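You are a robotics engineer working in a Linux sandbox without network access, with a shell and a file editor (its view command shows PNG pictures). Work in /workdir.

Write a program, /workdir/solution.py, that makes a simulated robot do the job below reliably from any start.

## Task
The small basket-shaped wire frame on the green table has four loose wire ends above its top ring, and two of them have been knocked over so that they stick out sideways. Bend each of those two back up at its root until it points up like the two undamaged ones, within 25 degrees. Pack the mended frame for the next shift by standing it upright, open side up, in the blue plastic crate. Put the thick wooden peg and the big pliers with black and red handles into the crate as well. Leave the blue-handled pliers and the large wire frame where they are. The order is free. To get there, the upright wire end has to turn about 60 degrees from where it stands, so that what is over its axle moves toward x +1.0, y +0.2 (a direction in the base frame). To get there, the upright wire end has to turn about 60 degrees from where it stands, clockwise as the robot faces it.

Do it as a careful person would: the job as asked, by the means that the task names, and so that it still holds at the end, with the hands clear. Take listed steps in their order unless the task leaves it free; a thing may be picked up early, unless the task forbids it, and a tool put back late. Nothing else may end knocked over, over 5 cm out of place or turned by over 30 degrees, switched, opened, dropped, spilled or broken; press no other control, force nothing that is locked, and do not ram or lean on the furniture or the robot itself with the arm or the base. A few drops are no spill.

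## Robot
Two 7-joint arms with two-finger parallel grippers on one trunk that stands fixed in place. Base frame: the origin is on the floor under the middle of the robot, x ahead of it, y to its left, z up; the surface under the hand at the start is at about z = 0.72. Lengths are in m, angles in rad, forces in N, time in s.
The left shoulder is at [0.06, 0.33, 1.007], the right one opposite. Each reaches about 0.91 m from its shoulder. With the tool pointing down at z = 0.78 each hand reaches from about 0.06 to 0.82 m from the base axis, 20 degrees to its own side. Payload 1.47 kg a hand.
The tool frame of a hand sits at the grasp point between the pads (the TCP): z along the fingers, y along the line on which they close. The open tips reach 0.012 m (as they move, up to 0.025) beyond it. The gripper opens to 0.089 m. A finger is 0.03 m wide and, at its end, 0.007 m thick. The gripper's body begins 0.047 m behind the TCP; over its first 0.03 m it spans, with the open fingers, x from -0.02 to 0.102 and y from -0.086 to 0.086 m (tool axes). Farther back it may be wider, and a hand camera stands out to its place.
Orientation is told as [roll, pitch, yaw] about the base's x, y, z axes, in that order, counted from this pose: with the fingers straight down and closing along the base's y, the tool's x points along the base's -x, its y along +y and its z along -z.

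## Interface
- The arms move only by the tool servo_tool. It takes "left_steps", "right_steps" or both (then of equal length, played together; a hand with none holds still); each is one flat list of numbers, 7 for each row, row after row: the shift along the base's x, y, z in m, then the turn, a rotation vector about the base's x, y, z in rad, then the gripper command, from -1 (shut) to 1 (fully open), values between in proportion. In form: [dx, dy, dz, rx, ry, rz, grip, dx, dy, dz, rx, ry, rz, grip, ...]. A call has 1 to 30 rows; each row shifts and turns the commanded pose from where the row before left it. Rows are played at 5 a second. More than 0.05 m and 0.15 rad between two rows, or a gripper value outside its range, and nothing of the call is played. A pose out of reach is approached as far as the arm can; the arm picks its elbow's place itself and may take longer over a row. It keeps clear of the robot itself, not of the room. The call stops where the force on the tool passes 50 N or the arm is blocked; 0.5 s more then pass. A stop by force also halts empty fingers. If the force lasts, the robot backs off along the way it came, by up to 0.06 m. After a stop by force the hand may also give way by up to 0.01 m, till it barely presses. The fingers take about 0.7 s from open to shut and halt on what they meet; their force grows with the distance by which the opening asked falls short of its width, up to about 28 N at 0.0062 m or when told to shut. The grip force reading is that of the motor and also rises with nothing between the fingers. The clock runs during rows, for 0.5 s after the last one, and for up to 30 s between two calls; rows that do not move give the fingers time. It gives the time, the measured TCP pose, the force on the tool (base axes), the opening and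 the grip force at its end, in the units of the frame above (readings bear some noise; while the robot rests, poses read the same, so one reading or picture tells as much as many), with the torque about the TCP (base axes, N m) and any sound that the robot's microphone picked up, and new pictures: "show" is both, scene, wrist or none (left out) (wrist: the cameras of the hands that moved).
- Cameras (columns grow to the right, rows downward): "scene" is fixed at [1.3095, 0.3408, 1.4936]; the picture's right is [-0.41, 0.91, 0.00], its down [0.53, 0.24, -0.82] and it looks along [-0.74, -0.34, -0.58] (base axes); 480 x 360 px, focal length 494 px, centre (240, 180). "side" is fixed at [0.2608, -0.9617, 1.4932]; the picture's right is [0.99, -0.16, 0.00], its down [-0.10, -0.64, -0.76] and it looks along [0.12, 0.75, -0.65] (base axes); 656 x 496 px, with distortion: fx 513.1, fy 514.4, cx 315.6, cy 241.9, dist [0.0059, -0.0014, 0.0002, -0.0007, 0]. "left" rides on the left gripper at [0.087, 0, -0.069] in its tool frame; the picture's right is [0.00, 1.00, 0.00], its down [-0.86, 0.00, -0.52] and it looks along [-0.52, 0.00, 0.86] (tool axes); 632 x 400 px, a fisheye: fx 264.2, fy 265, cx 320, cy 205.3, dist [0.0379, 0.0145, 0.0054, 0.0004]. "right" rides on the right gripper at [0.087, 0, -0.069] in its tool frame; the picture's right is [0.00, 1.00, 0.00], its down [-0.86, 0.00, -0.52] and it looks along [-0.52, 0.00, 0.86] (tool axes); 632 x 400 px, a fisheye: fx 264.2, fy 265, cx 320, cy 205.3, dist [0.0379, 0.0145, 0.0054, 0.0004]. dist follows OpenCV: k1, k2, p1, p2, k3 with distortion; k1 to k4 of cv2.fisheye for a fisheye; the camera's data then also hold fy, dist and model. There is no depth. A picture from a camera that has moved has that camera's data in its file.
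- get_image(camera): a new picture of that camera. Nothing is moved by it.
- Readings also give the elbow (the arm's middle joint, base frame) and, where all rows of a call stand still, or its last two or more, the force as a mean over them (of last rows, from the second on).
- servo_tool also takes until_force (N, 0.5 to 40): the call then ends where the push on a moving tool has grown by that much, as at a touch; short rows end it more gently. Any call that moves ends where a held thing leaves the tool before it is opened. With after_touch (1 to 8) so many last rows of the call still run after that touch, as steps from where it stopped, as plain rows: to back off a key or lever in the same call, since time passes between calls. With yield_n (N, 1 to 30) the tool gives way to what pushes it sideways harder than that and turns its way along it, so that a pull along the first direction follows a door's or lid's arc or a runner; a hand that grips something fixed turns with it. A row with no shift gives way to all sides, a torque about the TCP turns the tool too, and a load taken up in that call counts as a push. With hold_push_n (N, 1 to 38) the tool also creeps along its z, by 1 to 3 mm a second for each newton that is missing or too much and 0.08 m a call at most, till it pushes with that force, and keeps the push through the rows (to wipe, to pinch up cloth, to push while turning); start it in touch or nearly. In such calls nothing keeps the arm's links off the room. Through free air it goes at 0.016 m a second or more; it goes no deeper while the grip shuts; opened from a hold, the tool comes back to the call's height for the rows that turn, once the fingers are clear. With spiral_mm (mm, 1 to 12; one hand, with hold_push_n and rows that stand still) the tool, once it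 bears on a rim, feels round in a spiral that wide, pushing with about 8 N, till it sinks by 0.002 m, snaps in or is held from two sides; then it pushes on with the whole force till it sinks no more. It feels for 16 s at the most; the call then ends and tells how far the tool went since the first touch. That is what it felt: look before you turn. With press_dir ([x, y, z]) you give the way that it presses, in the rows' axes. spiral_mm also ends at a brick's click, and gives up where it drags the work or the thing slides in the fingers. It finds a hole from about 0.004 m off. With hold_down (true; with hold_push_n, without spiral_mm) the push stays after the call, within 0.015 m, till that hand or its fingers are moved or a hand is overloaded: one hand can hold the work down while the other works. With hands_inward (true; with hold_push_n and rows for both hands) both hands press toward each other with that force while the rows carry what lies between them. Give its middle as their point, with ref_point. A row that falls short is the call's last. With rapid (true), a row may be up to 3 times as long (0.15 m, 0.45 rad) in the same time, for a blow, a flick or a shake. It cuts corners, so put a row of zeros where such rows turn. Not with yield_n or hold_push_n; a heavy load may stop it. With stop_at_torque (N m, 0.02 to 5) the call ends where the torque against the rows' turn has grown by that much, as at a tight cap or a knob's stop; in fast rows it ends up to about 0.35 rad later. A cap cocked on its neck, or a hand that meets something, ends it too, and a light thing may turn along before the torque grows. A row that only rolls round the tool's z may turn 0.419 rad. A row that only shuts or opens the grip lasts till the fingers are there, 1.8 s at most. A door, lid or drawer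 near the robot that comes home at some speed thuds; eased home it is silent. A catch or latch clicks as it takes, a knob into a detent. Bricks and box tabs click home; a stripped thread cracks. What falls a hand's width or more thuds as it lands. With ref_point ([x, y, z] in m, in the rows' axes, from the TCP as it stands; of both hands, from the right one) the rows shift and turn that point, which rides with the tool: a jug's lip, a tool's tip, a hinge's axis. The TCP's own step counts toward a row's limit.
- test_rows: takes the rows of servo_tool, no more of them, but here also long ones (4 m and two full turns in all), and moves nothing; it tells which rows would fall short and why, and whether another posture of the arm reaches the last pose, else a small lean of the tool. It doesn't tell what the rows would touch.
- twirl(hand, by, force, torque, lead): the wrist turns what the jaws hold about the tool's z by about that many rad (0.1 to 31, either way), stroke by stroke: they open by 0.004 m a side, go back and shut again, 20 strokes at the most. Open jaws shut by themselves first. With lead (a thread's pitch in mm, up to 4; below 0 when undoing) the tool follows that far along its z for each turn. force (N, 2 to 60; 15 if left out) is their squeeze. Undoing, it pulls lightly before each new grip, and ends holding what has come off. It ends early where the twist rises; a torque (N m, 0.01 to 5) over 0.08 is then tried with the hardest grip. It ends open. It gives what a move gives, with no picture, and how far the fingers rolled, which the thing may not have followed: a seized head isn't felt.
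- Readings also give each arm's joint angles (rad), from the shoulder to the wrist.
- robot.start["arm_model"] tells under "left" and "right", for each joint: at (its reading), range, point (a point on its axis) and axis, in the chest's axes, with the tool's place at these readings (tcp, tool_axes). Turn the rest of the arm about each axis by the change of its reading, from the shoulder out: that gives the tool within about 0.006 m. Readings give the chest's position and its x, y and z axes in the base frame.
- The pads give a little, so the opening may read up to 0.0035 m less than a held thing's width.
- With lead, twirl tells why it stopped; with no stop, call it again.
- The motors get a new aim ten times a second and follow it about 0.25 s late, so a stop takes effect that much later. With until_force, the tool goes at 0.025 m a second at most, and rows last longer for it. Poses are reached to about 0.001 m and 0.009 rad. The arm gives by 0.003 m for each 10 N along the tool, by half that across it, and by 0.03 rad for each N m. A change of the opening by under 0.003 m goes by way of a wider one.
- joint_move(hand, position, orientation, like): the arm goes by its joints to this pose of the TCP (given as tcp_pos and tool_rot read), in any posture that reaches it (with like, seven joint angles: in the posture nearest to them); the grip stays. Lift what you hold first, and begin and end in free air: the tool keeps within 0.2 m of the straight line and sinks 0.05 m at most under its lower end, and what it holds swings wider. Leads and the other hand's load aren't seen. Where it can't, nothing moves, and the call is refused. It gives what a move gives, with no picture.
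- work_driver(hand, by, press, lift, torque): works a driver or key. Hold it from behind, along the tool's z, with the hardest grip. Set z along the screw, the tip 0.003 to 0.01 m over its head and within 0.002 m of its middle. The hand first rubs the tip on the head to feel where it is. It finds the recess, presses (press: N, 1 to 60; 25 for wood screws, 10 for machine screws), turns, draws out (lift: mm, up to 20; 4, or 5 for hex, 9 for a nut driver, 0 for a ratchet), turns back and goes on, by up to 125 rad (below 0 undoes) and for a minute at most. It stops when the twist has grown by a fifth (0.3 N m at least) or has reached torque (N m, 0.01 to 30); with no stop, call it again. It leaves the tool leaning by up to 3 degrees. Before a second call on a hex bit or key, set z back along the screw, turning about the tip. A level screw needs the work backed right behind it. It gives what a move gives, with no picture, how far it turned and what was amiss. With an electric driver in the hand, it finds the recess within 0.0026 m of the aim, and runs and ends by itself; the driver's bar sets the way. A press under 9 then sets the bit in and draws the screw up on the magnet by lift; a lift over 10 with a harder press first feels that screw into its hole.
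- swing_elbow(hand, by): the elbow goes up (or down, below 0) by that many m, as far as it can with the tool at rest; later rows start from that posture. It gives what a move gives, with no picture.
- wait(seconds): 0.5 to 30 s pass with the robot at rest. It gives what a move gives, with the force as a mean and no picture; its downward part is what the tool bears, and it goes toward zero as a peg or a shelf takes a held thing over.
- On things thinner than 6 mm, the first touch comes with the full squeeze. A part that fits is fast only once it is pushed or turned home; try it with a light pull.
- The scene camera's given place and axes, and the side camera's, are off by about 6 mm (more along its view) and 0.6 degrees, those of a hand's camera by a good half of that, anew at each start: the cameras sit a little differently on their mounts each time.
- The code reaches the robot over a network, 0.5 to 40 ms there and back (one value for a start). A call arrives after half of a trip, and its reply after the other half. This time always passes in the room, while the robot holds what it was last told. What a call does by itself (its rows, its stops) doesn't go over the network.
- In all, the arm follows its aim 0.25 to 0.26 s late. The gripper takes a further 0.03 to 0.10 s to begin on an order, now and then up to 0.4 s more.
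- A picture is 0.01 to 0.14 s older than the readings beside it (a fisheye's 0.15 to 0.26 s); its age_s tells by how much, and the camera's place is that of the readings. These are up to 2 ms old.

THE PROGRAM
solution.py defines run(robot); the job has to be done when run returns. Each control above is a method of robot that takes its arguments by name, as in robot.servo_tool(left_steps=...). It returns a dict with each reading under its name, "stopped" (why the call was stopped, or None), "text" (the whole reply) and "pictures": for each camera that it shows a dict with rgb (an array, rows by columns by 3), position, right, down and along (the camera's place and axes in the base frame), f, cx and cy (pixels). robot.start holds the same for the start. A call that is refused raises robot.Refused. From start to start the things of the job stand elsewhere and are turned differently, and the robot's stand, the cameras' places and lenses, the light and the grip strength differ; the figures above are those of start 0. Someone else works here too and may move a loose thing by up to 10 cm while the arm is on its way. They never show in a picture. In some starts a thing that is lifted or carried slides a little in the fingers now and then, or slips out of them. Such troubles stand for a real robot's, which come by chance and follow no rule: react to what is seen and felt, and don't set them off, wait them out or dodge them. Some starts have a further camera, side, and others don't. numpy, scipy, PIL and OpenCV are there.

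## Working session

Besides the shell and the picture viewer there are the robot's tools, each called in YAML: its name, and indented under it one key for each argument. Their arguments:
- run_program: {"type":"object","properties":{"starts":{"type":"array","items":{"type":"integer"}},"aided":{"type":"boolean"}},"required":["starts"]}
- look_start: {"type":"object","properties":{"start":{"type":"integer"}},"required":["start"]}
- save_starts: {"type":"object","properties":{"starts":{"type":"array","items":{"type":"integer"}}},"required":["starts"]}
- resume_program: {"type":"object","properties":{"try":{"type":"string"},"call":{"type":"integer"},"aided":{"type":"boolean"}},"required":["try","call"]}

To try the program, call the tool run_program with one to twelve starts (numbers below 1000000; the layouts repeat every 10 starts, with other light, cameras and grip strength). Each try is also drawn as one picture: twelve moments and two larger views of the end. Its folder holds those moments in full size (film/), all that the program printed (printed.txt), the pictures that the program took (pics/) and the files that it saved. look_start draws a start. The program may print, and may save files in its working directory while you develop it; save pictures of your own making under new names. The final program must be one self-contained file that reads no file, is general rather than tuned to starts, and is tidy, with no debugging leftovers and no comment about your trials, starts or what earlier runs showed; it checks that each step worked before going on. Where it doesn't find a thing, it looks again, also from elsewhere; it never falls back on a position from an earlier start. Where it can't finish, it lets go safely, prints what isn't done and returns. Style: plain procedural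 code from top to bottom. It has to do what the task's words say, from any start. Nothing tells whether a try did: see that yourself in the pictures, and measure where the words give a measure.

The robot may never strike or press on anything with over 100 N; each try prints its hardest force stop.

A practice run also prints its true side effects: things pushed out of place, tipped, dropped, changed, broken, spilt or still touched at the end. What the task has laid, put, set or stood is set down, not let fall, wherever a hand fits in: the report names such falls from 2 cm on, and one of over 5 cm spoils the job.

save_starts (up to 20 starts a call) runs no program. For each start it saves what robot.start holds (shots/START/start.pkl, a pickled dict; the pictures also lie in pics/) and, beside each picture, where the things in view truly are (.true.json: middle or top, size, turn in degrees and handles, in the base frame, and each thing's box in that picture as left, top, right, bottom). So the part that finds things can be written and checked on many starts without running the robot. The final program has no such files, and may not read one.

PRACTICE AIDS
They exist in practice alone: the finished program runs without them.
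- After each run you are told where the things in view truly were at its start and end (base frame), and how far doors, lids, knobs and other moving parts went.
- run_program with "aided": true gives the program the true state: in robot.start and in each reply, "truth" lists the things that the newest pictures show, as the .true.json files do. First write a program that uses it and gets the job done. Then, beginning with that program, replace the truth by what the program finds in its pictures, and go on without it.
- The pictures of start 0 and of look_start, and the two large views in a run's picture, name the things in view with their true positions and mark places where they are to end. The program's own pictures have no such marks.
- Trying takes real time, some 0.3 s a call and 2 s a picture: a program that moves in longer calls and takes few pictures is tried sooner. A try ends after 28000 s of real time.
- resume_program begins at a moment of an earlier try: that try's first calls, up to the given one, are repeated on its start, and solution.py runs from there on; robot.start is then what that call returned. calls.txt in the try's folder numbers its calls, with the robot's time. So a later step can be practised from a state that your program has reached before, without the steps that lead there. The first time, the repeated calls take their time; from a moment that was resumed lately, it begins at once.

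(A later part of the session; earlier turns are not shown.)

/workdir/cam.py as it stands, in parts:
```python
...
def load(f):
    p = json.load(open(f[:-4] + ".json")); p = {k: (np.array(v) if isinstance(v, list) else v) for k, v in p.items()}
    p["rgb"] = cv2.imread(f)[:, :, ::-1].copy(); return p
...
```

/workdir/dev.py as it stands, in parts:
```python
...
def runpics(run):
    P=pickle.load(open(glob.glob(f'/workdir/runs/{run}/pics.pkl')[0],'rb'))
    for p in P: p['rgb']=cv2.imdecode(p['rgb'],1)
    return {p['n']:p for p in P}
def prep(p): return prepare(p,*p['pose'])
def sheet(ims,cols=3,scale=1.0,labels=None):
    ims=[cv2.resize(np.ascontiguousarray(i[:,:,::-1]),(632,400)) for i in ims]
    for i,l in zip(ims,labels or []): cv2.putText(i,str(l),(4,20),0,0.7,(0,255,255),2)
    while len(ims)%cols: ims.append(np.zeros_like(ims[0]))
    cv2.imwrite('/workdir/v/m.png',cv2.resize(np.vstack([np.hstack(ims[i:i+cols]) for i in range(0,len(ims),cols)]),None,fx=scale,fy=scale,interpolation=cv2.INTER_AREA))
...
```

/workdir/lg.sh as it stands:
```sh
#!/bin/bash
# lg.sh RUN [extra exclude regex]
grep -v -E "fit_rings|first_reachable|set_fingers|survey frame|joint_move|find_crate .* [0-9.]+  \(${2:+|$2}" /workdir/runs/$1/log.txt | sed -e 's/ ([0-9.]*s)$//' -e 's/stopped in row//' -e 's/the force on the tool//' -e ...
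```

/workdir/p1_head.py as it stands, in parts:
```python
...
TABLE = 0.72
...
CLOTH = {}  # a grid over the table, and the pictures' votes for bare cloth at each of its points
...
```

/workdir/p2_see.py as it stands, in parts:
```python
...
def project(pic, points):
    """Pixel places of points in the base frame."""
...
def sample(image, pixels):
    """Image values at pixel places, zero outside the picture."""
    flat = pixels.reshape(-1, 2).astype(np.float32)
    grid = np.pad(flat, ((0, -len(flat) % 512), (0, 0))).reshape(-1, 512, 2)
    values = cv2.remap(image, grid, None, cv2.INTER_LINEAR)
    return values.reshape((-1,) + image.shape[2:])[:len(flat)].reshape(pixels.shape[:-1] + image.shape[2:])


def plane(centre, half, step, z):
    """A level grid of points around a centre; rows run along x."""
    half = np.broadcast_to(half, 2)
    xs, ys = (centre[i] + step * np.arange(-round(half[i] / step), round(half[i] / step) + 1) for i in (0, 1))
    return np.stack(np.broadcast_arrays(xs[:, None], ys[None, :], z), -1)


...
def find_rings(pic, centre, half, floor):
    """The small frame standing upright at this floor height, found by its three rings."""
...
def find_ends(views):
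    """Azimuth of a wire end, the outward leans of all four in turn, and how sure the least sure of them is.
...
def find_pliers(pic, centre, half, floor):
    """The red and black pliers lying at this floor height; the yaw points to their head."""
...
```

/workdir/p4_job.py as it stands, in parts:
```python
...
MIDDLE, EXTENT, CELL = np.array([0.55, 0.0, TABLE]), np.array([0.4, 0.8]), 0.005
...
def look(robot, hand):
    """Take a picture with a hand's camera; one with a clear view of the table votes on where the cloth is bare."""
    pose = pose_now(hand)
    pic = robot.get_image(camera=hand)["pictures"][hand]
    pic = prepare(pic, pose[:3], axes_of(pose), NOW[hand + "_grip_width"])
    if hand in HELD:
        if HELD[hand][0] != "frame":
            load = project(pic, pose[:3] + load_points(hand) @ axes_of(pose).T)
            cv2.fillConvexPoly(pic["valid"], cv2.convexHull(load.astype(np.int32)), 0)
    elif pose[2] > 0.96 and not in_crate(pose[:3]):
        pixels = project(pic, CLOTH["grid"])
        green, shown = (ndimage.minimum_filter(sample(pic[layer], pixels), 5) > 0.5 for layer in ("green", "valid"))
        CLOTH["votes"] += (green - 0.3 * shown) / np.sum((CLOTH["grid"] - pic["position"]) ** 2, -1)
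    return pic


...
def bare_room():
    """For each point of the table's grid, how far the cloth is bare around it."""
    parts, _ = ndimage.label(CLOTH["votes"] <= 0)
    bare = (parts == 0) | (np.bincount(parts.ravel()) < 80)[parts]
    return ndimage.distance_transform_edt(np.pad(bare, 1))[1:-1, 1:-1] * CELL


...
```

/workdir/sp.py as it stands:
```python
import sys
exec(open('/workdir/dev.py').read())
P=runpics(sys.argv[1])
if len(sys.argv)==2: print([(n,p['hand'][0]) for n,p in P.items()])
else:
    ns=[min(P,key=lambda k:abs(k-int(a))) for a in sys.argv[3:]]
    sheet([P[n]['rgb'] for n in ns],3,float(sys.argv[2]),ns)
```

run_program:
  starts: [10,5,1]
  aided: true

```text
start 10: the program ran to its end; ended at 644 s after 358 calls; force stops 0; side effects: pliers was dropped, not set down; combination pliers was let fall 29 cm into its place; picture: runs/012_start10/film.png
truly, at the start (base frame, m): small started wire frame middle [0.64, -0.05, 0.77], turned 180.0 degrees; crate top [0.681, 0.259, 0.733], turned 180.0 degrees; thick wooden mandrel middle [0.37, -0.233, 0.78], turned 87.0 degrees; combination pliers middle [0.423, -0.469, 0.728], turned -98.0 degrees; small blue pliers middle [0.419, 0.0, 0.727], turned -85.0 degrees; pliers handle middle [0.443, 0.012, 0.726], turned to 6.0 degrees (shut 0.0, open 32.0); short cut length of wire middle [0.404, 0.31, 0.721]; middle cut length of wire middle [0.439, 0.33, 0.721]; long cut length of wire middle [0.37, 0.345, 0.721]
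truly, at the end (base frame, m): upright wire end middle [0.57, -0.202, 0.827], turned to 0.6 degrees (shut 0.0, open 178.0); small started wire frame middle [0.617, -0.129, 0.77], turned -136.0 degrees; crate top [0.681, 0.259, 0.733], turned 180.0 degrees; thick wooden mandrel middle [0.573, 0.253, 0.793], turned 171.0 degrees; combination pliers middle [0.548, -0.339, 0.762], turned 111.0 degrees; raised wire end middle [0.585, -0.524, 0.966], turned to -0.0 degrees (shut 0.0, open 178.0); raised wire end middle middle [0.6, -0.516, 0.977], turned to 0.0 degrees (shut 0.0, open 178.0); raised wire end tip middle [0.619, -0.501, 0.987], turned to -0.0 degrees (shut 0.0, open 178.0); steel parts dish middle [0.43, 0.68, 0.741], turned 180.0 degrees; wire S-hook middle [0.51, 0.57, 0.722], turned -55.0 degrees
truly, parts that move: pliers handle turns from 0 (shut) to 32 (open) degrees: 6 at the start, 0.4 to 32 on the way, 6 at the end; raised wire end middle turns from 0 (shut) to 178 (open) degrees: 0 at the start, 0 to 0 on the way, 0 at the end; raised wire end tip turns from 0 (shut) to 178 (open) degrees: -0 at the start, -0 to -0 on the way, -0 at the end; pliers handle turns from 0 (shut) to 32 (open) degrees: 6 at the start, 6 to 6 on the way, 6 at the end; pliers handle turns from 0 (shut) to 32 (open) degrees: 1 at the start, 1 to 1 on the way, 1 at the end; raised wire end turns from 0 (shut) to 178 (open) degrees: -0 at the start, -0 to -0 on the way, -0 at the end; short hooked wire end middle turns from 0 (shut) to 178 (open) degrees: 0 at the start, 0 to 0 on the way, 0 at the end; upright wire end tip turns from 0 (shut) to 178 (open) degrees: -0 at the start, -0 to -0 on the way, -0 at the end
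Trouble: the pliers slipped out of the fingers
Trouble: neither hand gets at the pliers
Trouble: neither hand gets at the pliers
Trouble: neither hand gets at the pliers
Trouble: neither hand gets at the pliers
Trouble: neither hand gets at the pliers
Trouble: neither hand gets at the pliers
Trouble: neither hand gets at the pliers
Trouble: neither hand gets at the pliers
Trouble: neither hand gets at the pliers
Trouble: the frame could not be measured
Trouble: neither hand gets at the pliers
Trouble: neither hand gets at the pliers
Trouble: neither hand gets at the pliers
Trouble: neither hand gets at the pliers
Trouble: neither hand gets at the pliers
Trouble: neither hand gets at the pliers
Trouble: neither hand gets at the pliers
Trouble: neither hand gets at the pliers
Trouble: neither hand gets at the pliers
Trouble: neither hand gets at the pliers
Trouble: the frame could not be measured
Not done: packing the pliers
Not done: packing the frame

start 5: the program ran to its end; ended at 703 s after 491 calls; force stops 0; side effects: started frame is still touched; picture: runs/012_start5/film.png
truly, at the start (base frame, m): small started wire frame middle [0.66, -0.125, 0.77], turned 164.0 degrees; crate top [0.711, 0.233, 0.733], turned 173.0 degrees; thick wooden mandrel middle [0.415, -0.231, 0.78], turned -4.0 degrees; combination pliers middle [0.394, -0.612, 0.728], turned -94.0 degrees
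truly, at the end (base frame, m): upright wire end middle [0.241, 0.024, 1.123], turned to 1.9 degrees (shut 0.0, open 178.0); small started wire frame middle [0.303, -0.032, 1.062], turned 123.0 degrees; crate top [0.712, 0.234, 0.733], turned 173.0 degrees; thick wooden mandrel middle [0.575, 0.243, 0.793], turned -103.0 degrees; combination pliers middle [0.637, 0.224, 0.742], turned -93.0 degrees; upright wire end middle middle [0.241, 0.022, 1.145], turned to -0.2 degrees (shut 0.0, open 178.0); upright wire end tip middle [0.24, 0.021, 1.172], turned to 0.1 degrees (shut 0.0, open 178.0); upright wire end middle [0.365, -0.096, 1.115], turned to -0.0 degrees (shut 0.0, open 178.0); upright wire end middle middle [0.366, -0.099, 1.139], turned to -0.0 degrees (shut 0.0, open 178.0); upright wire end tip middle [0.368, -0.102, 1.169], turned to -0.0 degrees (shut 0.0, open 178.0); raised wire end middle middle [0.595, -0.508, 0.977], turned to 0.0 degrees (shut 0.0, open 178.0); raised wire end tip middle [0.614, -0.493, 0.987], turned to -0.0 degrees (shut 0.0, open 178.0); small blue pliers middle [0.419, 0.0, 0.727], turned -85.0 degrees; pliers handle middle [0.443, 0.012, 0.726], turned to 6.0 degrees (shut 0.0, open 32.0)
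truly, parts that move: pliers handle turns from 0 (shut) to 32 (open) degrees: 1 at the start, 1 to 6 on the way, 6 at the end; pliers handle turns from 0 (shut) to 32 (open) degrees: 6 at the start, 6 to 6 on the way, 6 at the end; pliers handle turns from 0 (shut) to 32 (open) degrees: 1 at the start, 1 to 1 on the way, 1 at the end; raised wire end turns from 0 (shut) to 178 (open) degrees: -0 at the start, -0 to -0 on the way, -0 at the end; raised wire end middle turns from 0 (shut) to 178 (open) degrees: 0 at the start, 0 to 0 on the way, 0 at the end; raised wire end tip turns from 0 (shut) to 178 (open) degrees: -0 at the start, -0 to -0 on the way, -0 at the end; upright wire end turns from 0 (shut) to 178 (open) degrees: -60 at the start, -60 to -0 on the way, -0 at the end; upright wire end tip turns from 0 (shut) to 178 (open) degrees: -0 at the start, -0 to 0.1 on the way, 0.1 at the end
Trouble: the crate could not be measured
Trouble: the crate could not be measured
Trouble: the crate could not be measured
Trouble: the crate could not be measured
Trouble: the crate could not be measured
Trouble: the crate could not be measured
Trouble: the crate could not be measured
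Trouble: the crate could not be measured
Trouble: the crate could not be measured
Trouble: the crate could not be measured
Trouble: the frame is not to be seen
Trouble: the crate could not be measured
Trouble: the crate could not be measured
Trouble: the crate could not be measured
Trouble: the crate could not be measured
Trouble: the crate could not be measured
Trouble: the crate could not be measured
Trouble: the crate could not be measured
Trouble: the crate could not be measured
Trouble: the crate could not be measured
Trouble: the crate could not be measured
time cap

start 1: the program ran to its end; ended at 701 s after 510 calls; force stops 0; side effects: none; picture: runs/012_start1/film.png
truly, at the start (base frame, m): small started wire frame middle [0.64, 0.05, 0.77], turned 180.0 degrees; crate top [0.681, 0.359, 0.733], turned 180.0 degrees; thick wooden mandrel middle [0.737, -0.137, 0.78], turned -18.0 degrees; combination pliers middle [0.397, -0.518, 0.728], turned 86.0 degrees; small blue pliers middle [0.419, 0.1, 0.727], turned -85.0 degrees; pliers handle middle [0.443, 0.112, 0.726], turned to 6.0 degrees (shut 0.0, open 32.0); raised wire end tip middle [0.614, -0.393, 0.987], turned to -0.0 degrees (shut 0.0, open 178.0); raised wire end middle middle [0.595, -0.408, 0.977], turned to 0.0 degrees (shut 0.0, open 178.0)
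truly, at the end (base frame, m): small started wire frame middle [0.736, 0.36, 0.784], turned 125.0 degrees; crate top [0.681, 0.359, 0.733], turned 180.0 degrees; thick wooden mandrel middle [0.525, 0.408, 0.754], turned -171.0 degrees; combination pliers middle [0.499, -0.154, 0.728], turned 85.0 degrees; pliers handle middle [0.473, -0.166, 0.728], turned to -0.0 degrees (shut 0.0, open 32.0); straight wire end tip middle [0.593, -0.298, 0.869], turned to -0.0 degrees (shut 0.0, open 178.0); straight wire end middle middle [0.599, -0.304, 0.86], turned to -0.0 degrees (shut 0.0, open 178.0); pliers handle middle [0.443, 0.112, 0.726], turned to 6.0 degrees (shut 0.0, open 32.0); raised wire end middle [0.58, -0.417, 0.966], turned to -0.0 degrees (shut 0.0, open 178.0); raised wire end middle middle [0.595, -0.408, 0.977], turned to 0.0 degrees (shut 0.0, open 178.0); small blue pliers middle [0.419, 0.1, 0.727], turned -85.0 degrees; raised wire end tip middle [0.614, -0.393, 0.987], turned to -0.0 degrees (shut 0.0, open 178.0); large wire frame middle [0.706, -0.466, 0.87], turned 180.0 degrees; long piece of binding wire middle [0.792, 0.154, 0.721]
truly, parts that move: pliers handle turns from 0 (shut) to 32 (open) degrees: 6 at the start, -0 to 6 on the way, -0 at the end; raised wire end tip turns from 0 (shut) to 178 (open) degrees: -0 at the start, -0 to -0 on the way, -0 at the end; raised wire end middle turns from 0 (shut) to 178 (open) degrees: 0 at the start, 0 to 0 on the way, 0 at the end; pliers handle turns from 0 (shut) to 32 (open) degrees: 1 at the start, 1 to 1 on the way, 1 at the end; pliers handle turns from 0 (shut) to 32 (open) degrees: 6 at the start, 6 to 6 on the way, 6 at the end; upright wire end tip turns from 0 (shut) to 178 (open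) degrees: -0 at the start, -0 to -0 on the way, -0 at the end; upright wire end middle turns from 0 (shut) to 178 (open) degrees: 0 at the start, 0 to 0 on the way, 0 at the end; upright wire end tip turns from 0 (shut) to 178 (open) degrees: -0 at the start, -0 to -0 on the way, -0 at the end
Trouble: the pliers is no longer where it was
Trouble: the pliers is no longer where it was
Trouble: the pliers is no longer where it was
Trouble: the pliers is no longer where it was
Trouble: the pliers is no longer where it was
Trouble: the pliers is no longer where it was
Trouble: the pliers is no longer where it was
Trouble: the pliers is no longer where it was
Trouble: the pliers is no longer where it was
Trouble: the peg slipped out of the fingers
Trouble: the peg slipped out of the fingers
Trouble: there is no room to bend a wire end
Trouble: there is no room to bend a wire end
Trouble: there is no room to bend a wire end
Trouble: there is no room to bend a wire end
Trouble: there is no room to bend a wire end
Trouble: there is no room to bend a wire end
Trouble: there is no room to bend a wire end
Trouble: there is no room to bend a wire end
Trouble: there is no room to bend a wire end
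Trouble: there is no room to bend a wire end
Trouble: there is no room to bend a wire end
Trouble: there is no room to bend a wire end
Trouble: there is no room to bend a wire end
Trouble: there is no room to bend a wire end
Trouble: the frame could not be measured
Trouble: the pliers is no longer where it was
Trouble: the pliers is no longer where it was
Trouble: the pliers is no longer where it was
Trouble: the pliers is no longer where it was
Trouble: the pliers is no longer where it was
Trouble: the pliers is no longer where it was
time cap
```

```bash
cd /workdir; ./lg.sh 012_start10 | head -22; echo ...; ./lg.sh 012_start10 "neither|locate pliers" | tail -n +17 | head -42; python3 sp.py 012_start10 | cut -c1-400
```

```text
[20] #10 locate_crate crate [0.681 0.251] yaw -0 sc 0.99 | true [0.681, 0.258, 0.806] yaw 180.0
[26] #16 locate frame [ 0.643 -0.053 ] yaw 14 sc 0.99 leans [ 4 63 63 4] sure 0.33 | true [0.64, -0.05, 0.77] yaw 180.0
[28] #19 locate peg [ 0.371 -0.235 ] yaw 0 sc 0.96 standing | true [0.37, -0.233, 0.78] yaw 87.0
[37] #23 locate pliers [ 0.434 -0.47 ] yaw 261 sc 0.83 spread 1 | true [0.423, -0.469, 0.728] yaw -98.0
[37] #24 plan_grasp right one handle [ 0.41 -0.45 0.75 -1.61 -0.03 -0.2 ] room 0.015
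[44] #29 confirm pliers [-0.003 -0.001] sc 0.92
[50] call 32 10 (right hand): touch [0.4102, -0.4505, 0.749] {F: [-0.5, -0.3, 1.1] g: 0.4}
[54] #34 confirm pliers [0.001 0.003] sc 0.54
[58] #38 pick pliers right w 0.0179 gf 28.0 F [0.7, -0.8, -2.8] M [0.02, 0.11, -0.03]
[61] call 41 20 (right hand): the held thing left the tool; the commanded pose is n [0.4638, -0.32, 1.1011] {F: [0.2, -0.1, -0.3] g: 22.3}
[65] put FAILED the pliers slipped out of the fingers
[75] #51 locate pliers [ 0.569 -0.341 ] yaw 123 sc 0.83 spread 29 | true [0.548, -0.339, 0.762] yaw 111.0 tilt 145
[75] plan_grasp FAILED neither hand gets at the pliers
[75] pick FAILED neither hand gets at the pliers
[78] #54 locate pliers [ 0.574 -0.338 ] yaw 127 sc 0.82 spread 17 | true [0.548, -0.339, 0.762] yaw 111.0 tilt 145
[78] plan_grasp FAILED neither hand gets at the pliers
[78] pick FAILED neither hand gets at the pliers
[81] #57 locate pliers [ 0.574 -0.338 ] yaw 126 sc 0.81 spread 17 | true [0.548, -0.339, 0.762] yaw 111.0 tilt 145
[81] plan_grasp FAILED neither hand gets at the pliers
[81] pick FAILED neither hand gets at the pliers
[83] #60 locate pliers [ 0.573 -0.338 ] yaw 126 sc 0.82 spread 17 | true [0.548, -0.339, 0.762] yaw 111.0 tilt 145
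[83] plan_grasp FAILED neither hand gets at the pliers
...
[148] #104 put left w 0.0887 gf 0.0 F [-0.9, 0.1, -0.1] M [0.0, 0.04, -0.01]
[149] #107 locate peg [0.579 0.254 0.733] yaw 0 sc 0.92 standing | true [0.573, 0.253, 0.793] yaw 171.0
[155] #113 locate frame [ 0.643 -0.05 ] yaw 13 sc 0.99 leans [ 4 63 64 3] sure 0.39 | true [0.64, -0.05, 0.77] yaw 180.0
[155] #113 bending_spots 6 [(array([ 0.61, -0.14, 0.72]), (0.6981317007977319), (0.00888151967374332))]
[155] #114 plan_grasp left ring [ 0.57 -0.01 0.81 1.01 -0.07 -0.12] room 0.009
[161] #116 confirm frame [-0.002 -0.002] sc 0.97
[168] #120 confirm frame [-0.001 -0. ] sc 0.89
[172] #124 pick frame left w 0.0021 gf 24.3 F [0.1, -0.1, -0.3] M [0.06, 0.06, 0.0]
[175] call 129 25 (left hand): touch [0.532, -0.1499, 0.801] {F: [-0.4, -0.1, 0.1] g: 24.9}
[185] #133 put left w 0.0887 gf 0.0 F [-0.4, 0.3, 0.3] M [-0.03, -0.01, 0.03]
[209] #144 locate frame [ 0.616 -0.136 ] yaw 54 sc 0.95 leans [ 4 62 64 4] sure 0.21 | true [0.617, -0.136, 0.77] yaw -139.0
[225] #150 confirm frame [ 0.001 -0. ] sc 0.85
[230] #153 confirm frame [0. 0.001] sc 0.76
[237] #158 bend 2
[270] #173 locate frame [ 0.614 -0.131 ] yaw 57 sc 0.94 leans [ 4 60 4 4] sure 0.19 | true [0.616, -0.13, 0.77] yaw -136.0
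[280] #178 confirm frame [0.002 0.001] sc 0.86
[286] #181 confirm frame [ 0. -0.] sc 0.79
[293] #186 bend 1
[331] #202 locate frame [ 0.615 -0.13 ] yaw 56 sc 0.94 leans [4 6 4 4] sure 0.12 | true [0.617, -0.129, 0.77] yaw -136.0
[394] locate FAILED the frame could not be measured
[410] #238 locate peg [0.574 0.251 0.733] yaw 0 sc 0.83 standing | true [0.573, 0.253, 0.793] yaw 171.0
[470] #265 locate frame [ 0.616 -0.129 ] yaw 57 sc 0.94 leans [4 4 4 4] sure 0.12 | true [0.617, -0.129, 0.77] yaw -136.0
[576] locate FAILED the frame could not be measured
[592] #336 locate peg [0.578 0.247 0.733] yaw 0 sc 0.83 standing | true [0.573, 0.253, 0.793] yaw 171.0
[637] #357 locate frame [ 0.616 -0.129 ] yaw 57 sc 0.94 leans [4 4 4 5] sure 0.10 | true [0.617, -0.129, 0.77] yaw -136.0
[(3, 'l'), (6, 'r'), (10, 'l'), (13, 'l'), (16, 'l'), (19, 'l'), (23, 'r'), (29, 'r'), (34, 'r'), (38, 'r'), (46, 'r'), (51, 'r'), (54, 'r'), (57, 'r'), (60, 'r'), (63, 'r'), (66, 'r'), (69, 'r'), (72, 'r'), (75, 'r'), (81, 'l'), (86, 'l'), (93, 'l'), (98, 'l'), (107, 'l'), (110, 'l'), (113, 'l'), (116, 'l'), (120, 'l'), (124, 'l'), (127, 'l'), (136, 'l'), (140, 'l'), (144, 'l'), (150, 'r'), (153,
```

```bash
cd /workdir && cat > jl.py <<'E'
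import pickle,sys
J=pickle.load(open(f'/workdir/runs/{sys.argv[1]}/joints.pkl','rb')); h=sys.argv[2]
for n,k,r in J:
    if int(sys.argv[3])<=n<=int(sys.argv[4]): print(n,k[:5],r[h+'_tcp_pos'],r[h+'_tool_rot'],r[h+'_grip_width'],r[h+'_ft_force'],r[h+'_moment'])
E
python3 jl.py 012_start10 right 30 43; sed -n 35,43p runs/012_start10/calls.txt; grep -A3 "#38 pick" runs/012_start10/log.txt | cut -c1-200
cat > hp.py <<'E'
import sys
exec(open('/workdir/dev.py').read())
for run in sys.argv[1:]:
  for n,p in runpics(run).items():
    if p['held'] and p['truth']:
        h=list(p['held'])[0]; nm={'frame':'small started','peg':'mandrel','pliers':'combination'}[p['held'][h][0]]
        print(n,p['held'][h][0],[(np.round((np.array(t['centre'])-p['pose'][0])@p['pose'][1],3),t['tilt']) for t in p['truth'] if nm in t['name']],p['pose'][2])
E
python3 hp.py 012_start10; python3 sp.py 012_start10 0.7 29 34 38 51 124 198; ./lg.sh 012_start1 "confirm FAILED|no room" | head -70 | tail -n +4 | grep -v "pick FAILED" | awk 'NR<14 || NR>30'
```

```text
30 servo [0.3991, -0.4258, 0.8363] [0.197, -0.023, -1.612] 0.0356 [0.8, -0.6, -0.5] [0.03, 0.02, -0.02]
31 servo [0.4112, -0.4526, 0.7778] [0.197, -0.023, -1.612] 0.0356 [0.1, 0.1, -0.5] [-0.02, 0.01, -0.04]
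32 servo [0.4102, -0.4505, 0.749] [0.201, -0.031, -1.613] 0.036 [-0.5, -0.3, 1.1] [0.0, 0.02, 0.02]
33 servo [0.4097, -0.4506, 0.7508] [0.203, -0.033, -1.613] 0.0358 [0.5, -0.4, 0.6] [-0.03, 0.02, -0.01]
35 servo [0.4101, -0.4503, 0.7508] [0.203, -0.035, -1.611] 0.0179 [0.5, 0.7, -0.3] [-0.08, -0.01, 0.06]
36 servo [0.4096, -0.4544, 0.7786] [0.197, -0.017, -1.611] 0.0179 [-0.4, 0.4, -3.9] [0.05, 0.02, -0.01]
37 servo [0.3989, -0.4229, 0.8389] [0.194, -0.027, -1.611] 0.0179 [0.7, -0.8, -2.8] [0.02, 0.11, -0.03]
40 servo [0.4029, -0.4202, 1.0979] [0.194, -0.027, -1.611] 0.0179 [0.4, 0.6, -3.6] [0.01, 0.11, -0.05]
41 servo [0.4638, -0.32, 1.1011] [0.007, -0.026, 2.906] 0.0001 [0.2, -0.1, -0.3] [-0.01, 0.03, 0.02]
42 servo [0.4623, -0.3197, 1.1012] [0.007, -0.026, 2.906] 0.0247 [-0.4, 0.2, 0.6] [0.0, 0.0, 0.0]
43 servo [0.4624, -0.3197, 1.1011] [0.007, -0.026, 2.906] 0.0888 [0.0, -0.1, -1.2] [0.0, 0.0, -0.01]
35 55.4 s servo_tool
36 56.5 s servo_tool
37 57.9 s servo_tool
38 57.9 s get_image
39 58.1 s test_rows
40 60.6 s servo_tool
41 65.0 s servo_tool
42 65.8 s servo_tool
43 67.0 s servo_tool
[58] #38 pick pliers right w 0.0179 gf 28.0 F [0.7, -0.8, -2.8] M [0.02, 0.11, -0.03] (1.9s)
[58] #39 first_reachable right [ 0.51 -0.24  0.75 -4.75  0.04  0.2 ] room 0.037 merit -0.013 of 127 (0.0s)
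[61]   call 41 stopped in row 20 (right hand): the held thing left the tool; the commanded pose is n [0.4638, -0.32, 1.1011] {'right_ft_force': [0.2, -0.1, -0.3], 'right_grip_force': 22.3}
[65] put FAILED the pliers slipped out of the fingers
38 pliers [(array([-0.017,  0.009,  0.026]), 1)] 0.0179
93 peg [(array([-0.006, -0.   ,  0.033]), 0)] 0.0398
98 peg [(array([-0.007,  0.   ,  0.034]), 1)] 0.0398
124 frame [(array([-0.001, -0.082,  0.037]), 4)] 0.0021
127 frame [(array([-0.001, -0.081,  0.038]), 4)] 0.0021
[54] #32 locate pliers [ 0.392 -0.517 ] yaw 85 sc 0.85 spread 0 | true [0.397, -0.518, 0.728] yaw 86.0
[54] #33 plan_grasp right one handle [ 0.37 -0.53 0.75 -4.92 0. 0. ] room 0.047
[57] #35 confirm pliers [-0.006 -0.001] sc 0.83
[71] #44 locate pliers [ 0.39 -0.517 ] yaw 85 sc 0.85 spread 0 | true [0.397, -0.518, 0.728] yaw 86.0
[71] #45 plan_grasp right both handles [ 0.39 -0.53 0.74 -4.8 0. 0. ] room 0.016
[75] #47 confirm pliers [-0.004 0.002] sc 0.85
[82] #51 confirm pliers [-0.001 -0.008] sc 0.49
[87] #55 pick pliers right w 0.061 gf 23.9 F [0.7, -0.1, -3.1] M [0.05, -0.02, 0.02]
[97] call 62 24 (right hand): touch [0.489, -0.161, 0.7437] {F: [0.2, -0.1, -2.5] g: 23.7}
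[106] #66 put right w 0.089 gf 0.1 F [-0.4, 0.7, -0.1] M [-0.01, 0.01, -0.01]
[119] #72 locate pliers [ 0.494 -0.156 ] yaw 86 sc 0.75 spread 0 | true [0.499, -0.154, 0.728] yaw 85.0
[119] #73 plan_grasp left both handles [ 0.49 -0.17 0.74 1.5 0. 0. ] room 0.055
[122] #75 confirm pliers [-0.003 0.004] sc 0.69
[220] #148 confirm pliers [-0.001 0.003] sc 0.70
[233] #157 locate pliers [ 0.491 -0.152 ] yaw 85 sc 0.73 spread 0 | true [0.499, -0.154, 0.728] yaw 85.0
[233] #158 plan_grasp left both handles [ 0.49 -0.16 0.74 1.49 0. 0. ] room 0.060
[236] #160 confirm pliers [0. 0.] sc 0.71
[257] #171 locate peg [ 0.735 -0.138 ] yaw 0 sc 0.86 standing | true [0.737, -0.137, 0.78] yaw -18.0
[257] #172 plan_grasp right peg [ 0.73 -0.14 0.81 -2.75 0.1 -0.24] room 0.031
[259] #174 confirm peg [0.006 0.002] sc 0.86
[270] #181 pick peg right w 0.0401 gf 23.6 F [0.7, -0.4, -0.4] M [0.04, -0.03, -0.02]
[273] call 186 21 (right hand): touch [0.5879, -0.1169, 0.8142] {F: [0.5, 0.5, -0.3] g: 23.3}
[282] #190 put right w 0.0887 gf 0.0 F [0.4, 0.3, -0.4] M [-0.03, -0.01, -0.02]
[292] #196 locate peg [ 0.586 -0.12 ] yaw 0 sc 0.83 standing | true [0.584, -0.119, 0.78] yaw -22.0
[292] #197 plan_grasp left peg [ 0.59 -0.12 0.81 1.57 -0. 0. ] room 0.045
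[295] #200 confirm peg [0. 0.] sc 0.91
[306] #207 pick peg left w 0.0398 gf 23.3 F [0.0, -0.3, -1.3] M [0.01, 0.0, 0.01]
[306] call 209 5 (left hand): the held thing left the tool; the commanded pose is now [0.5845, -0.0918, 1.0148] {F: [-1.2, -0.8, 0.4] g: 19.2}
[309] put FAILED the peg slipped out of the fingers
[313] #214 locate peg [ 0.59 -0.096 ] yaw 0 sc 0.86 standing | true [0.588, -0.094, 0.78] yaw -28.0
[313] #215 plan_grasp left peg [ 0.59 -0.1 0.81 1.57 -0. 0. ] room 0.029
[314] #217 confirm peg [-0. 0.006] sc 0.90
[325] #224 pick peg left w 0.0397 gf 23.6 F [0.2, 0.6, -1.2] M [0.01, 0.03, 0.01]
[332] #229 find_crate [0.683 0.357] 0.96 check
[332] call 230 5 (left hand): the held thing left the tool; the commanded pose is now [0.5919, 0.3541, 0.9582] {F: [-0.3, 0.7, 0.0] g: 18.2}
[336] put FAILED the peg slipped out of the fingers
[342] #238 locate peg [0.525 0.389 0.733] yaw 98 sc 0.79 lying | true [0.525, 0.408, 0.753] yaw -171.0 tilt 90
[359] #250 locate frame [0.642 0.05 ] yaw 14 sc 0.99 leans [ 4 69 65 4] sure 0.10 | true [0.64, 0.05, 0.77] yaw 180.0
[359] #250 bending_spots 0 []
[367] #256 locate frame [0.642 0.05 ] yaw 14 sc 0.99 leans [ 5 67 64 4] sure 0.12 | true [0.64, 0.05, 0.77] yaw 180.0
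[367] #256 bending_spots 0 []
```

View /workdir/v/m.png

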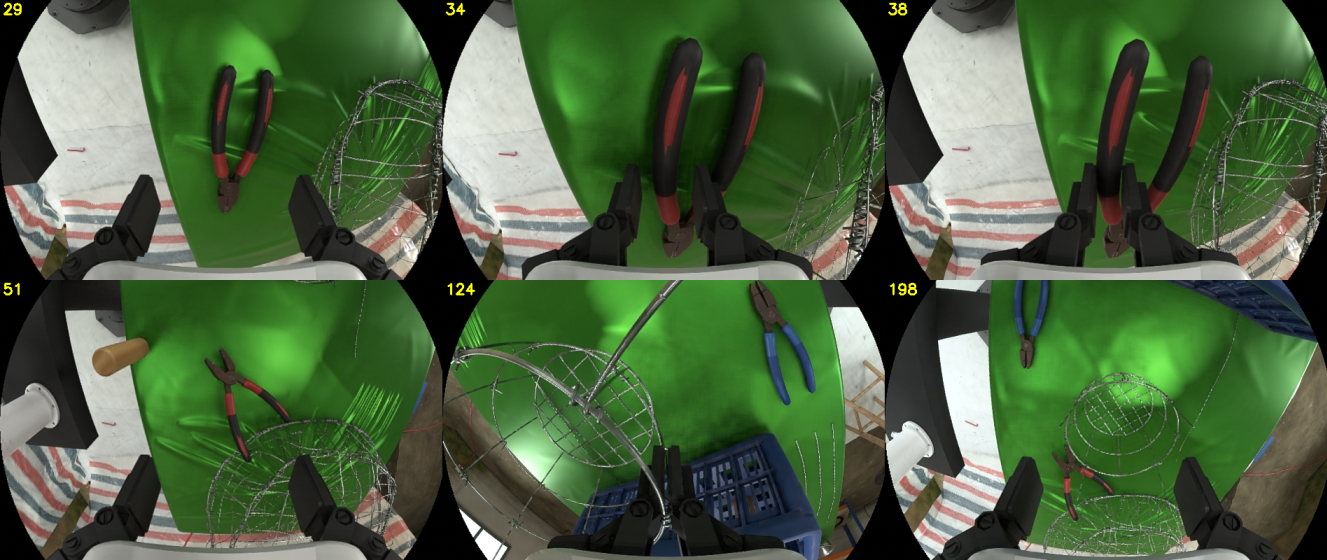

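```bash
cd /workdir
cat > t14.py <<'E'
exec(open('/workdir/dev.py').read())
Q=runpics('012_start1'); ims=[];lab=[]
for n,p in Q.items():
    if n<85 and p['pose'][0][2]<0.76:
        q=prep(p); S=p['seen']['pliers']; r=find_pliers(q,S['at'],.04,TABLE); print(n,r['score'],np.round(r['at']-S['at'],3),r['yaw']-S['yaw'])
        ims.append(p['rgb']); lab.append(n)
ims.append(Q[75]['rgb']); lab.append(75)
P=runpics('012_start10')
ns=[n for n in P if 186<n<236]
for n in ns:
    p=P[n]; q=prep(p); f=find_rings(q,np.array([.616,-.13,.72]),.1,TABLE); y,l,s=find_ends([(q,f['foot'])]); print(n,p['hand'],np.round(p['pose'][0],2),round(f['score'],2),np.degrees(y).round(),np.degrees(l).round(),round(s,2))
ims+= [P[n]['rgb'] for n in ns[:2]]; lab+=ns[:2]
sheet(ims,3,0.7,lab)
E
python3 t14.py; ./lg.sh 012_start5 "confirm|could not" | head -50 | cut -c1-150
```

```text
39 0.30502304434776306 [-0.002 -0.005  0.   ] -0.03998813323863537
51 0.49123889207839966 [-0.001 -0.008  0.   ] 0.008383006348249067
79 0.28721463680267334 [0.001 0.001 0.   ] -0.0015499314531624009
190 left [ 0.58 -0.06  0.98] 0.95 56.0 [  4.   3. -34.   5.] 0.04
194 left [ 0.54 -0.12  0.98] 0.95 57.0 [4. 8. 4. 3.] 0.05
198 left [ 0.58 -0.06  0.98] 0.95 57.0 [4. 4. 6. 4.] 0.07
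202 left [ 0.52 -0.1   0.98] 0.94 56.0 [  4.   7.   4. -13.] 0.0
206 left [ 0.58 -0.06  0.98] 0.96 57.0 [4. 3. 6. 4.] 0.0
210 left [ 0.54 -0.12  0.98] 0.94 57.0 [ 5.  7.  4. -1.] 0.07
214 left [ 0.59 -0.06  0.98] 0.96 57.0 [4. 6. 6. 5.] 0.17
218 left [ 0.54 -0.12  0.98] 0.94 57.0 [ 5.  7.  4. -1.] 0.05
222 left [ 0.58 -0.06  0.98] 0.94 57.0 [4. 2. 6. 5.] 0.07
226 left [ 0.52 -0.1   0.98] 0.92 56.0 [  5.   8.   4. -20.] 0.08
230 left [ 0.58 -0.06  0.98] 0.96 57.0 [4. 6. 6. 5.] 0.09
234 right [ 0.48 -0.34  0.97] 0.96 43.0 [-24. -24.  36. -31.] 0.0
[22] #10 locate_crate crate [0.707 0.226] yaw -6 sc 0.98 | true [0.711, 0.233, 0.806] yaw 173.0
[34] #17 locate frame [ 0.657 -0.125 ] yaw 87 sc 0.95 leans [63 63 4 5] sure 0.26 | true [0.66, -0.125, 0.77] yaw 164.0
[36] #20 locate peg [ 0.418 -0.225 ] yaw 0 sc 0.92 standing | true [0.415, -0.231, 0.78] yaw -4.0
[51] #25 locate pliers [ 0.4 -0.617 ] yaw 265 sc 0.81 spread 0 | true [0.394, -0.612, 0.728] yaw -94.0
[51] #26 plan_grasp right one handle [ 0.38 -0.6 0.75 -1.53 0. 0. ] room 0.026
[74] #39 pick pliers right w 0.0176 gf 28.0 F [1.3, -0.2, -4.0] M [0.02, 0.1, -0.03]
[85] call 46 24 (right hand): touch [0.3931, 0.249, 0.7479] {F: [-0.2, 0.5, -2.2] g: 28.1}
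[95] #50 put right w 0.0882 gf 0.0 F [-0.9, 0.2, 0.3] M [0.0, 0.02, 0.01]
[106] #56 locate pliers [0.414 0.224] yaw 264 sc 0.81 spread 6 | true [0.404, 0.226, 0.729] yaw -93.0 tilt 2
[106] #57 plan_grasp left one handle [0.39 0.24 0.75 4.78 0. 0. ] room 0.038
[127] #67 pick pliers left w 0.0177 gf 28.0 F [-0.4, -0.3, -3.9] M [0.05, 0.08, 0.05]
[132] #72 find_crate [0.707 0.226] 0.94 check
[139] call 74 23 (left hand): touch [0.6249, 0.2429, 0.759] {F: [-0.7, 1.1, -1.9] g: 28.0}
[149] #78 put left w 0.0885 gf 0.2 F [0.1, -0.3, -0.8] M [-0.01, 0.0, 0.03]
[155] #83 locate pliers [0.649 0.229 0.733] yaw 263 sc 0.86 spread 4 | true [0.637, 0.224, 0.742] yaw -93.0
[160] #86 locate peg [ 0.413 -0.226 ] yaw 0 sc 0.90 standing | true [0.415, -0.231, 0.78] yaw -4.0
[160] #87 plan_grasp left peg [ 0.41 -0.23 0.81 4.71 0. -0. ] room 0.070
[171] #96 pick peg left w 0.0396 gf 27.7 F [0.6, -0.8, -1.3] M [0.01, -0.01, 0.02]
[178] #101 find_crate [0.707 0.226] 0.96 check
[186] call 103 23 (left hand): touch [0.579, 0.2424, 0.8253] {F: [-0.9, 0.8, 0.4] g: 28.1}
[195] #107 put left w 0.0886 gf 0.2 F [-0.4, 0.6, 0.6] M [-0.01, 0.01, -0.03]
[196] #110 locate peg [0.58 0.241 0.733] yaw 0 sc 0.94 standing | true [0.575, 0.243, 0.793] yaw -103.0
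[210] #117 locate frame [ 0.658 -0.125 ] yaw 87 sc 0.95 leans [64 65 4 5] sure 0.32 | true [0.66, -0.125, 0.77] yaw 164.0
[210] #117 bending_spots 19 [(array([ 0.61, -0.16, 0.72]), (0.6981317007977319), (0.005902113554592553))]
[210] #118 plan_grasp left ring [ 0.6 -0.06 0.81 3.87 -0.1 -0.09] room 0.009
[228] #128 pick frame left w 0.0052 gf 26.1 F [-0.3, -0.4, -0.1] M [0.11, 0.04, -0.02]
[232] call 133 26 (left hand): touch [0.5279, -0.1485, 0.8037] {F: [0.8, 0.3, 0.4] g: 25.8}
[242] #137 put left w 0.0889 gf 0.0 F [0.2, 0.3, 0.4] M [-0.02, 0.01, 0.02]
[252] #144 locate frame [ 0.609 -0.16 ] yaw 38 sc 0.92 leans [ 5 65 63 4] sure 0.30 | true [0.612, -0.16, 0.77] yaw -155.0
[273] #156 bend 1
[289] #164 locate frame [ 0.613 -0.159 ] yaw 37 sc 0.93 leans [ 4 0 63 5] sure 0.22 | true [0.611, -0.161, 0.77] yaw -155.0
[316] #178 bend 2
[350] #193 locate frame [ 0.612 -0.162 ] yaw 36 sc 0.91 leans [4 0 2 3] sure 0.16 | true [0.613, -0.163, 0.77] yaw -157.0
[360] #200 locate frame [ 0.613 -0.161 ] yaw 36 sc 0.91 leans [4 0 2 3] sure 0.21 | true [0.613, -0.163, 0.77] yaw -157.0
[360] #201 plan_grasp left ring [ 0.53 -0.15 0.81 1.41 -0.02 -0.14] room 0.012
[379] #212 pick frame left w 0.0051 gf 26.5 F [-0.2, -0.1, -0.5] M [-0.01, 0.11, 0.0]
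[385] #217 find_crate [0.707 0.226] 0.87 check
[393] #226 find_crate [0.707 0.226] 0.86 check
[401] #235 find_crate [0.707 0.226] 0.87 check
[408] #244 find_crate [0.707 0.226] 0.87 check
[416] #253 find_crate [0.707 0.226] 0.87 check
[424] #262 find_crate [0.707 0.226] 0.88 check
[432] #271 find_crate [0.707 0.226] 0.88 check
[440] #280 find_crate [0.707 0.226] 0.88 check
[447] #289 find_crate [0.707 0.226] 0.88 check
[455] #298 find_crate [0.707 0.226] 0.88 check
[461] #307 locate pliers [0.645 0.222 0.733] yaw 264 sc 0.81 spread 4 | true [0.637, 0.224, 0.741] yaw -93.0
[464] #310 locate peg [0.57 0.243 0.733] yaw 0 sc 0.74 standing | true [0.575, 0.243, 0.793] yaw -103.0
[516] locate FAILED the frame is not to be seen
[527] call 345 26 (left hand): touch [0.5462, -0.0837, 0.8016] {F: [-0.1, 0.2, 0.9] g: 25.1}
```

View /workdir/v/m.png

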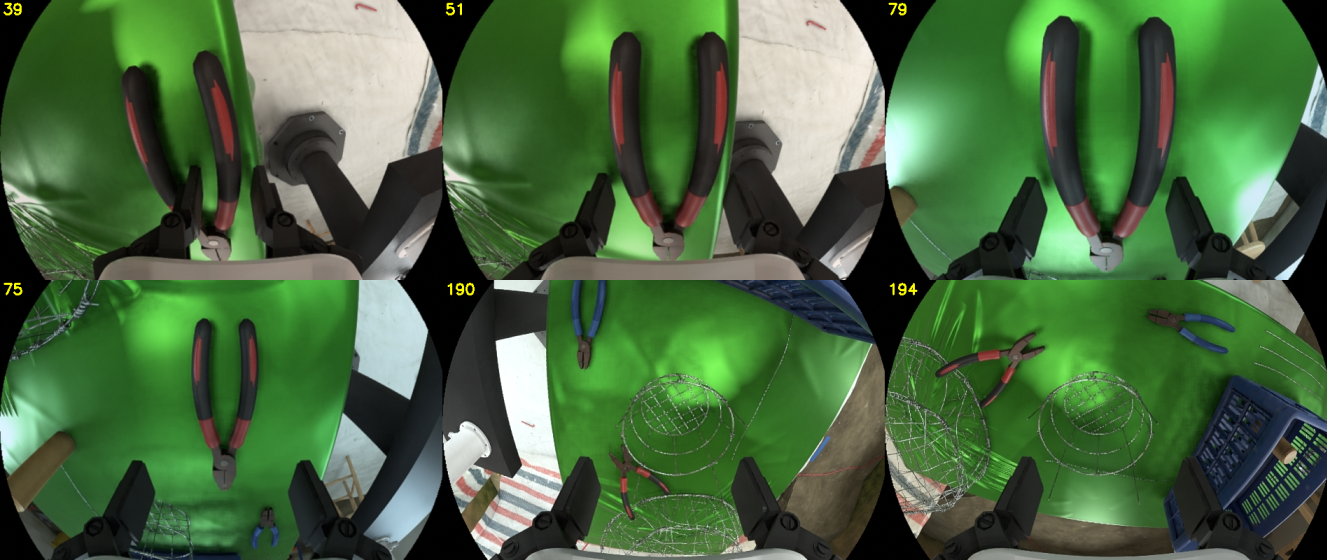

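```bash
cd /workdir && cat > t14.py <<'E'
exec(open('/workdir/dev.py').read())
Q=runpics('012_start5'); ims=[];lab=[]
for n in (217,220,223):
    q=prep(Q[n]); m=cv2.morphologyEx((q["blue"] > 0.5).astype(np.uint8), cv2.MORPH_CLOSE, np.ones((5, 5), np.uint8))
    ims.append(Q[n]['rgb']); lab.append(n)
for n in (217,220,223):
    q=prep(Q[n]); m=cv2.morphologyEx((q["blue"] > 0.5).astype(np.uint8), cv2.MORPH_CLOSE, np.ones((5, 5), np.uint8))
    ims.append(np.stack([m*255,m*255,q['valid']*100+m*155],-1).astype(np.uint8)); lab.append(n)
grid=plane(MIDDLE,EXTENT,CELL,TABLE)
for run,upto in (('012_start5',30),('012_start1',40),('011_start3',30)):
    v=np.zeros(grid.shape[:2])
    for n,p in runpics(run).items():
        if n>upto or p['pose'][0][2]<.96 or p['held']: continue
        q=prep(p); px=project(q,grid)
        green,shown=(ndimage.minimum_filter(sample(l,px),5)>.5 for l in (q['green']*(cv2.dilate(q['ridge'],np.ones((3,3)))<0.06).astype(np.float32),q['valid']))
        v+=(green-.3*shown)/np.sum((grid-q['position'])**2,-1)
    CLOTH['votes']=v
    im=np.repeat((np.minimum(bare_room()/0.01,1)*160).astype(np.uint8)[...,None],3,-1)[::-1,::-1]
    ims.append(np.pad(im,((0,42),(0,0),(0,0)))); lab.append(run)
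sheet(ims,3,0.7,lab)
E
python3 t14.py
```

```text
(no output)
```

View /workdir/v/m.png

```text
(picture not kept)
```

```bash
cd /workdir && ls runs | tail -5 && grep -n "def " p4_job.py | wc -l && sed -n '/^def locate(/,/^def confirm/p' p4_job.py && sed -n '/^def travel/,/^def set_fingers/p' p3_move.py
```

```text
011_start10
011_start3
012_start1
012_start10
012_start5
35
def locate(robot, name):
    """Measure a thing from close by; of the frame also how its wire ends stand."""
    guess, yaws, views = SEEN.get(name) or search(robot, name), circle(12), []
    for attempt in range(7):
        packer, helper = hands()
        near = in_crate(guess["at"]) or apart(guess["at"], SHOULDER * (1, SIDE[packer], 1)) < 0.76
        hand = packer if near else helper
        use(robot, hand)
        if name == "frame" and not views:
            yaws = guess["yaw"] + np.pi / 4 + circle(4)
        pic, yaw = look_down(robot, hand, guess["at"], 0.98, yaws, 0.05 * (name == "frame" or attempt % 2))
        thing = find(name, pic, guess["at"], 0.2)
        yaws = yaw + np.array([np.pi / 2, -np.pi / 2])
        if thing is None:
            if attempt % 3 == 2:
                guess, views = search(robot, name), []
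            continue
        moved = apart(thing["at"], guess["at"])
        guess = SEEN[name] = thing
        CLOTH["votes"][gap(CLOTH["grid"], set(SEEN) - {name}) < 0.02] = 1000   # under it lies nothing else
        if moved > (0.015 if views else 0.05):
            views = []
        elif name != "frame":
            return
        else:
            views.append((pic, thing["foot"]))
            thing["at"][:2] = np.mean([foot[:2] for _, foot in views], 0)
            thing["yaw"], thing["leans"], thing["sure"] = find_ends(views)
            if len(views) > 1 and thing["sure"] > 0.1:
                return
    raise Lost(f"the {name} could not be measured")


def confirm(robot, hand, name):
def travel(robot, hand, goal, exact=True):
    """Go to a pose by the lowest way that clears everything."""
    start = pose_now(hand)
    points = np.vstack([hand_points(ASKED[hand]), load_points(hand)])
    if hand in HELD and HELD[hand][0] == "pliers":   # they may come to hang from the fingers
        points = np.vstack([points, np.outer(np.linspace(-0.08, 0.08, 9), (1, 0, 0)) + (0, 0, 0.09)])
    wanted = min(0.035, clearance([start, goal], points) - 0.004)

    def free(a, b):
        count = int(np.linalg.norm((b - a)[:3]) / 0.02 + np.linalg.norm((b - a)[3:]) / 0.15) + 2
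        return clearance(np.linspace(a, b, count), points) > wanted

    if not free(start, goal):
        for z in np.arange(max(start[2], goal[2]), 1.2, 0.02):
            way = [shifted(pose, (z - pose[2]) * UP) for pose in (start, goal)]
            if free(*way):
                break
        for pose in way:
            if np.abs(pose - pose_now(hand)).max() > 0.005:
                move(robot, hand, pose, exact=False)
    move(robot, hand, goal, exact=exact)


def set_fingers(robot, hand, opening):
```

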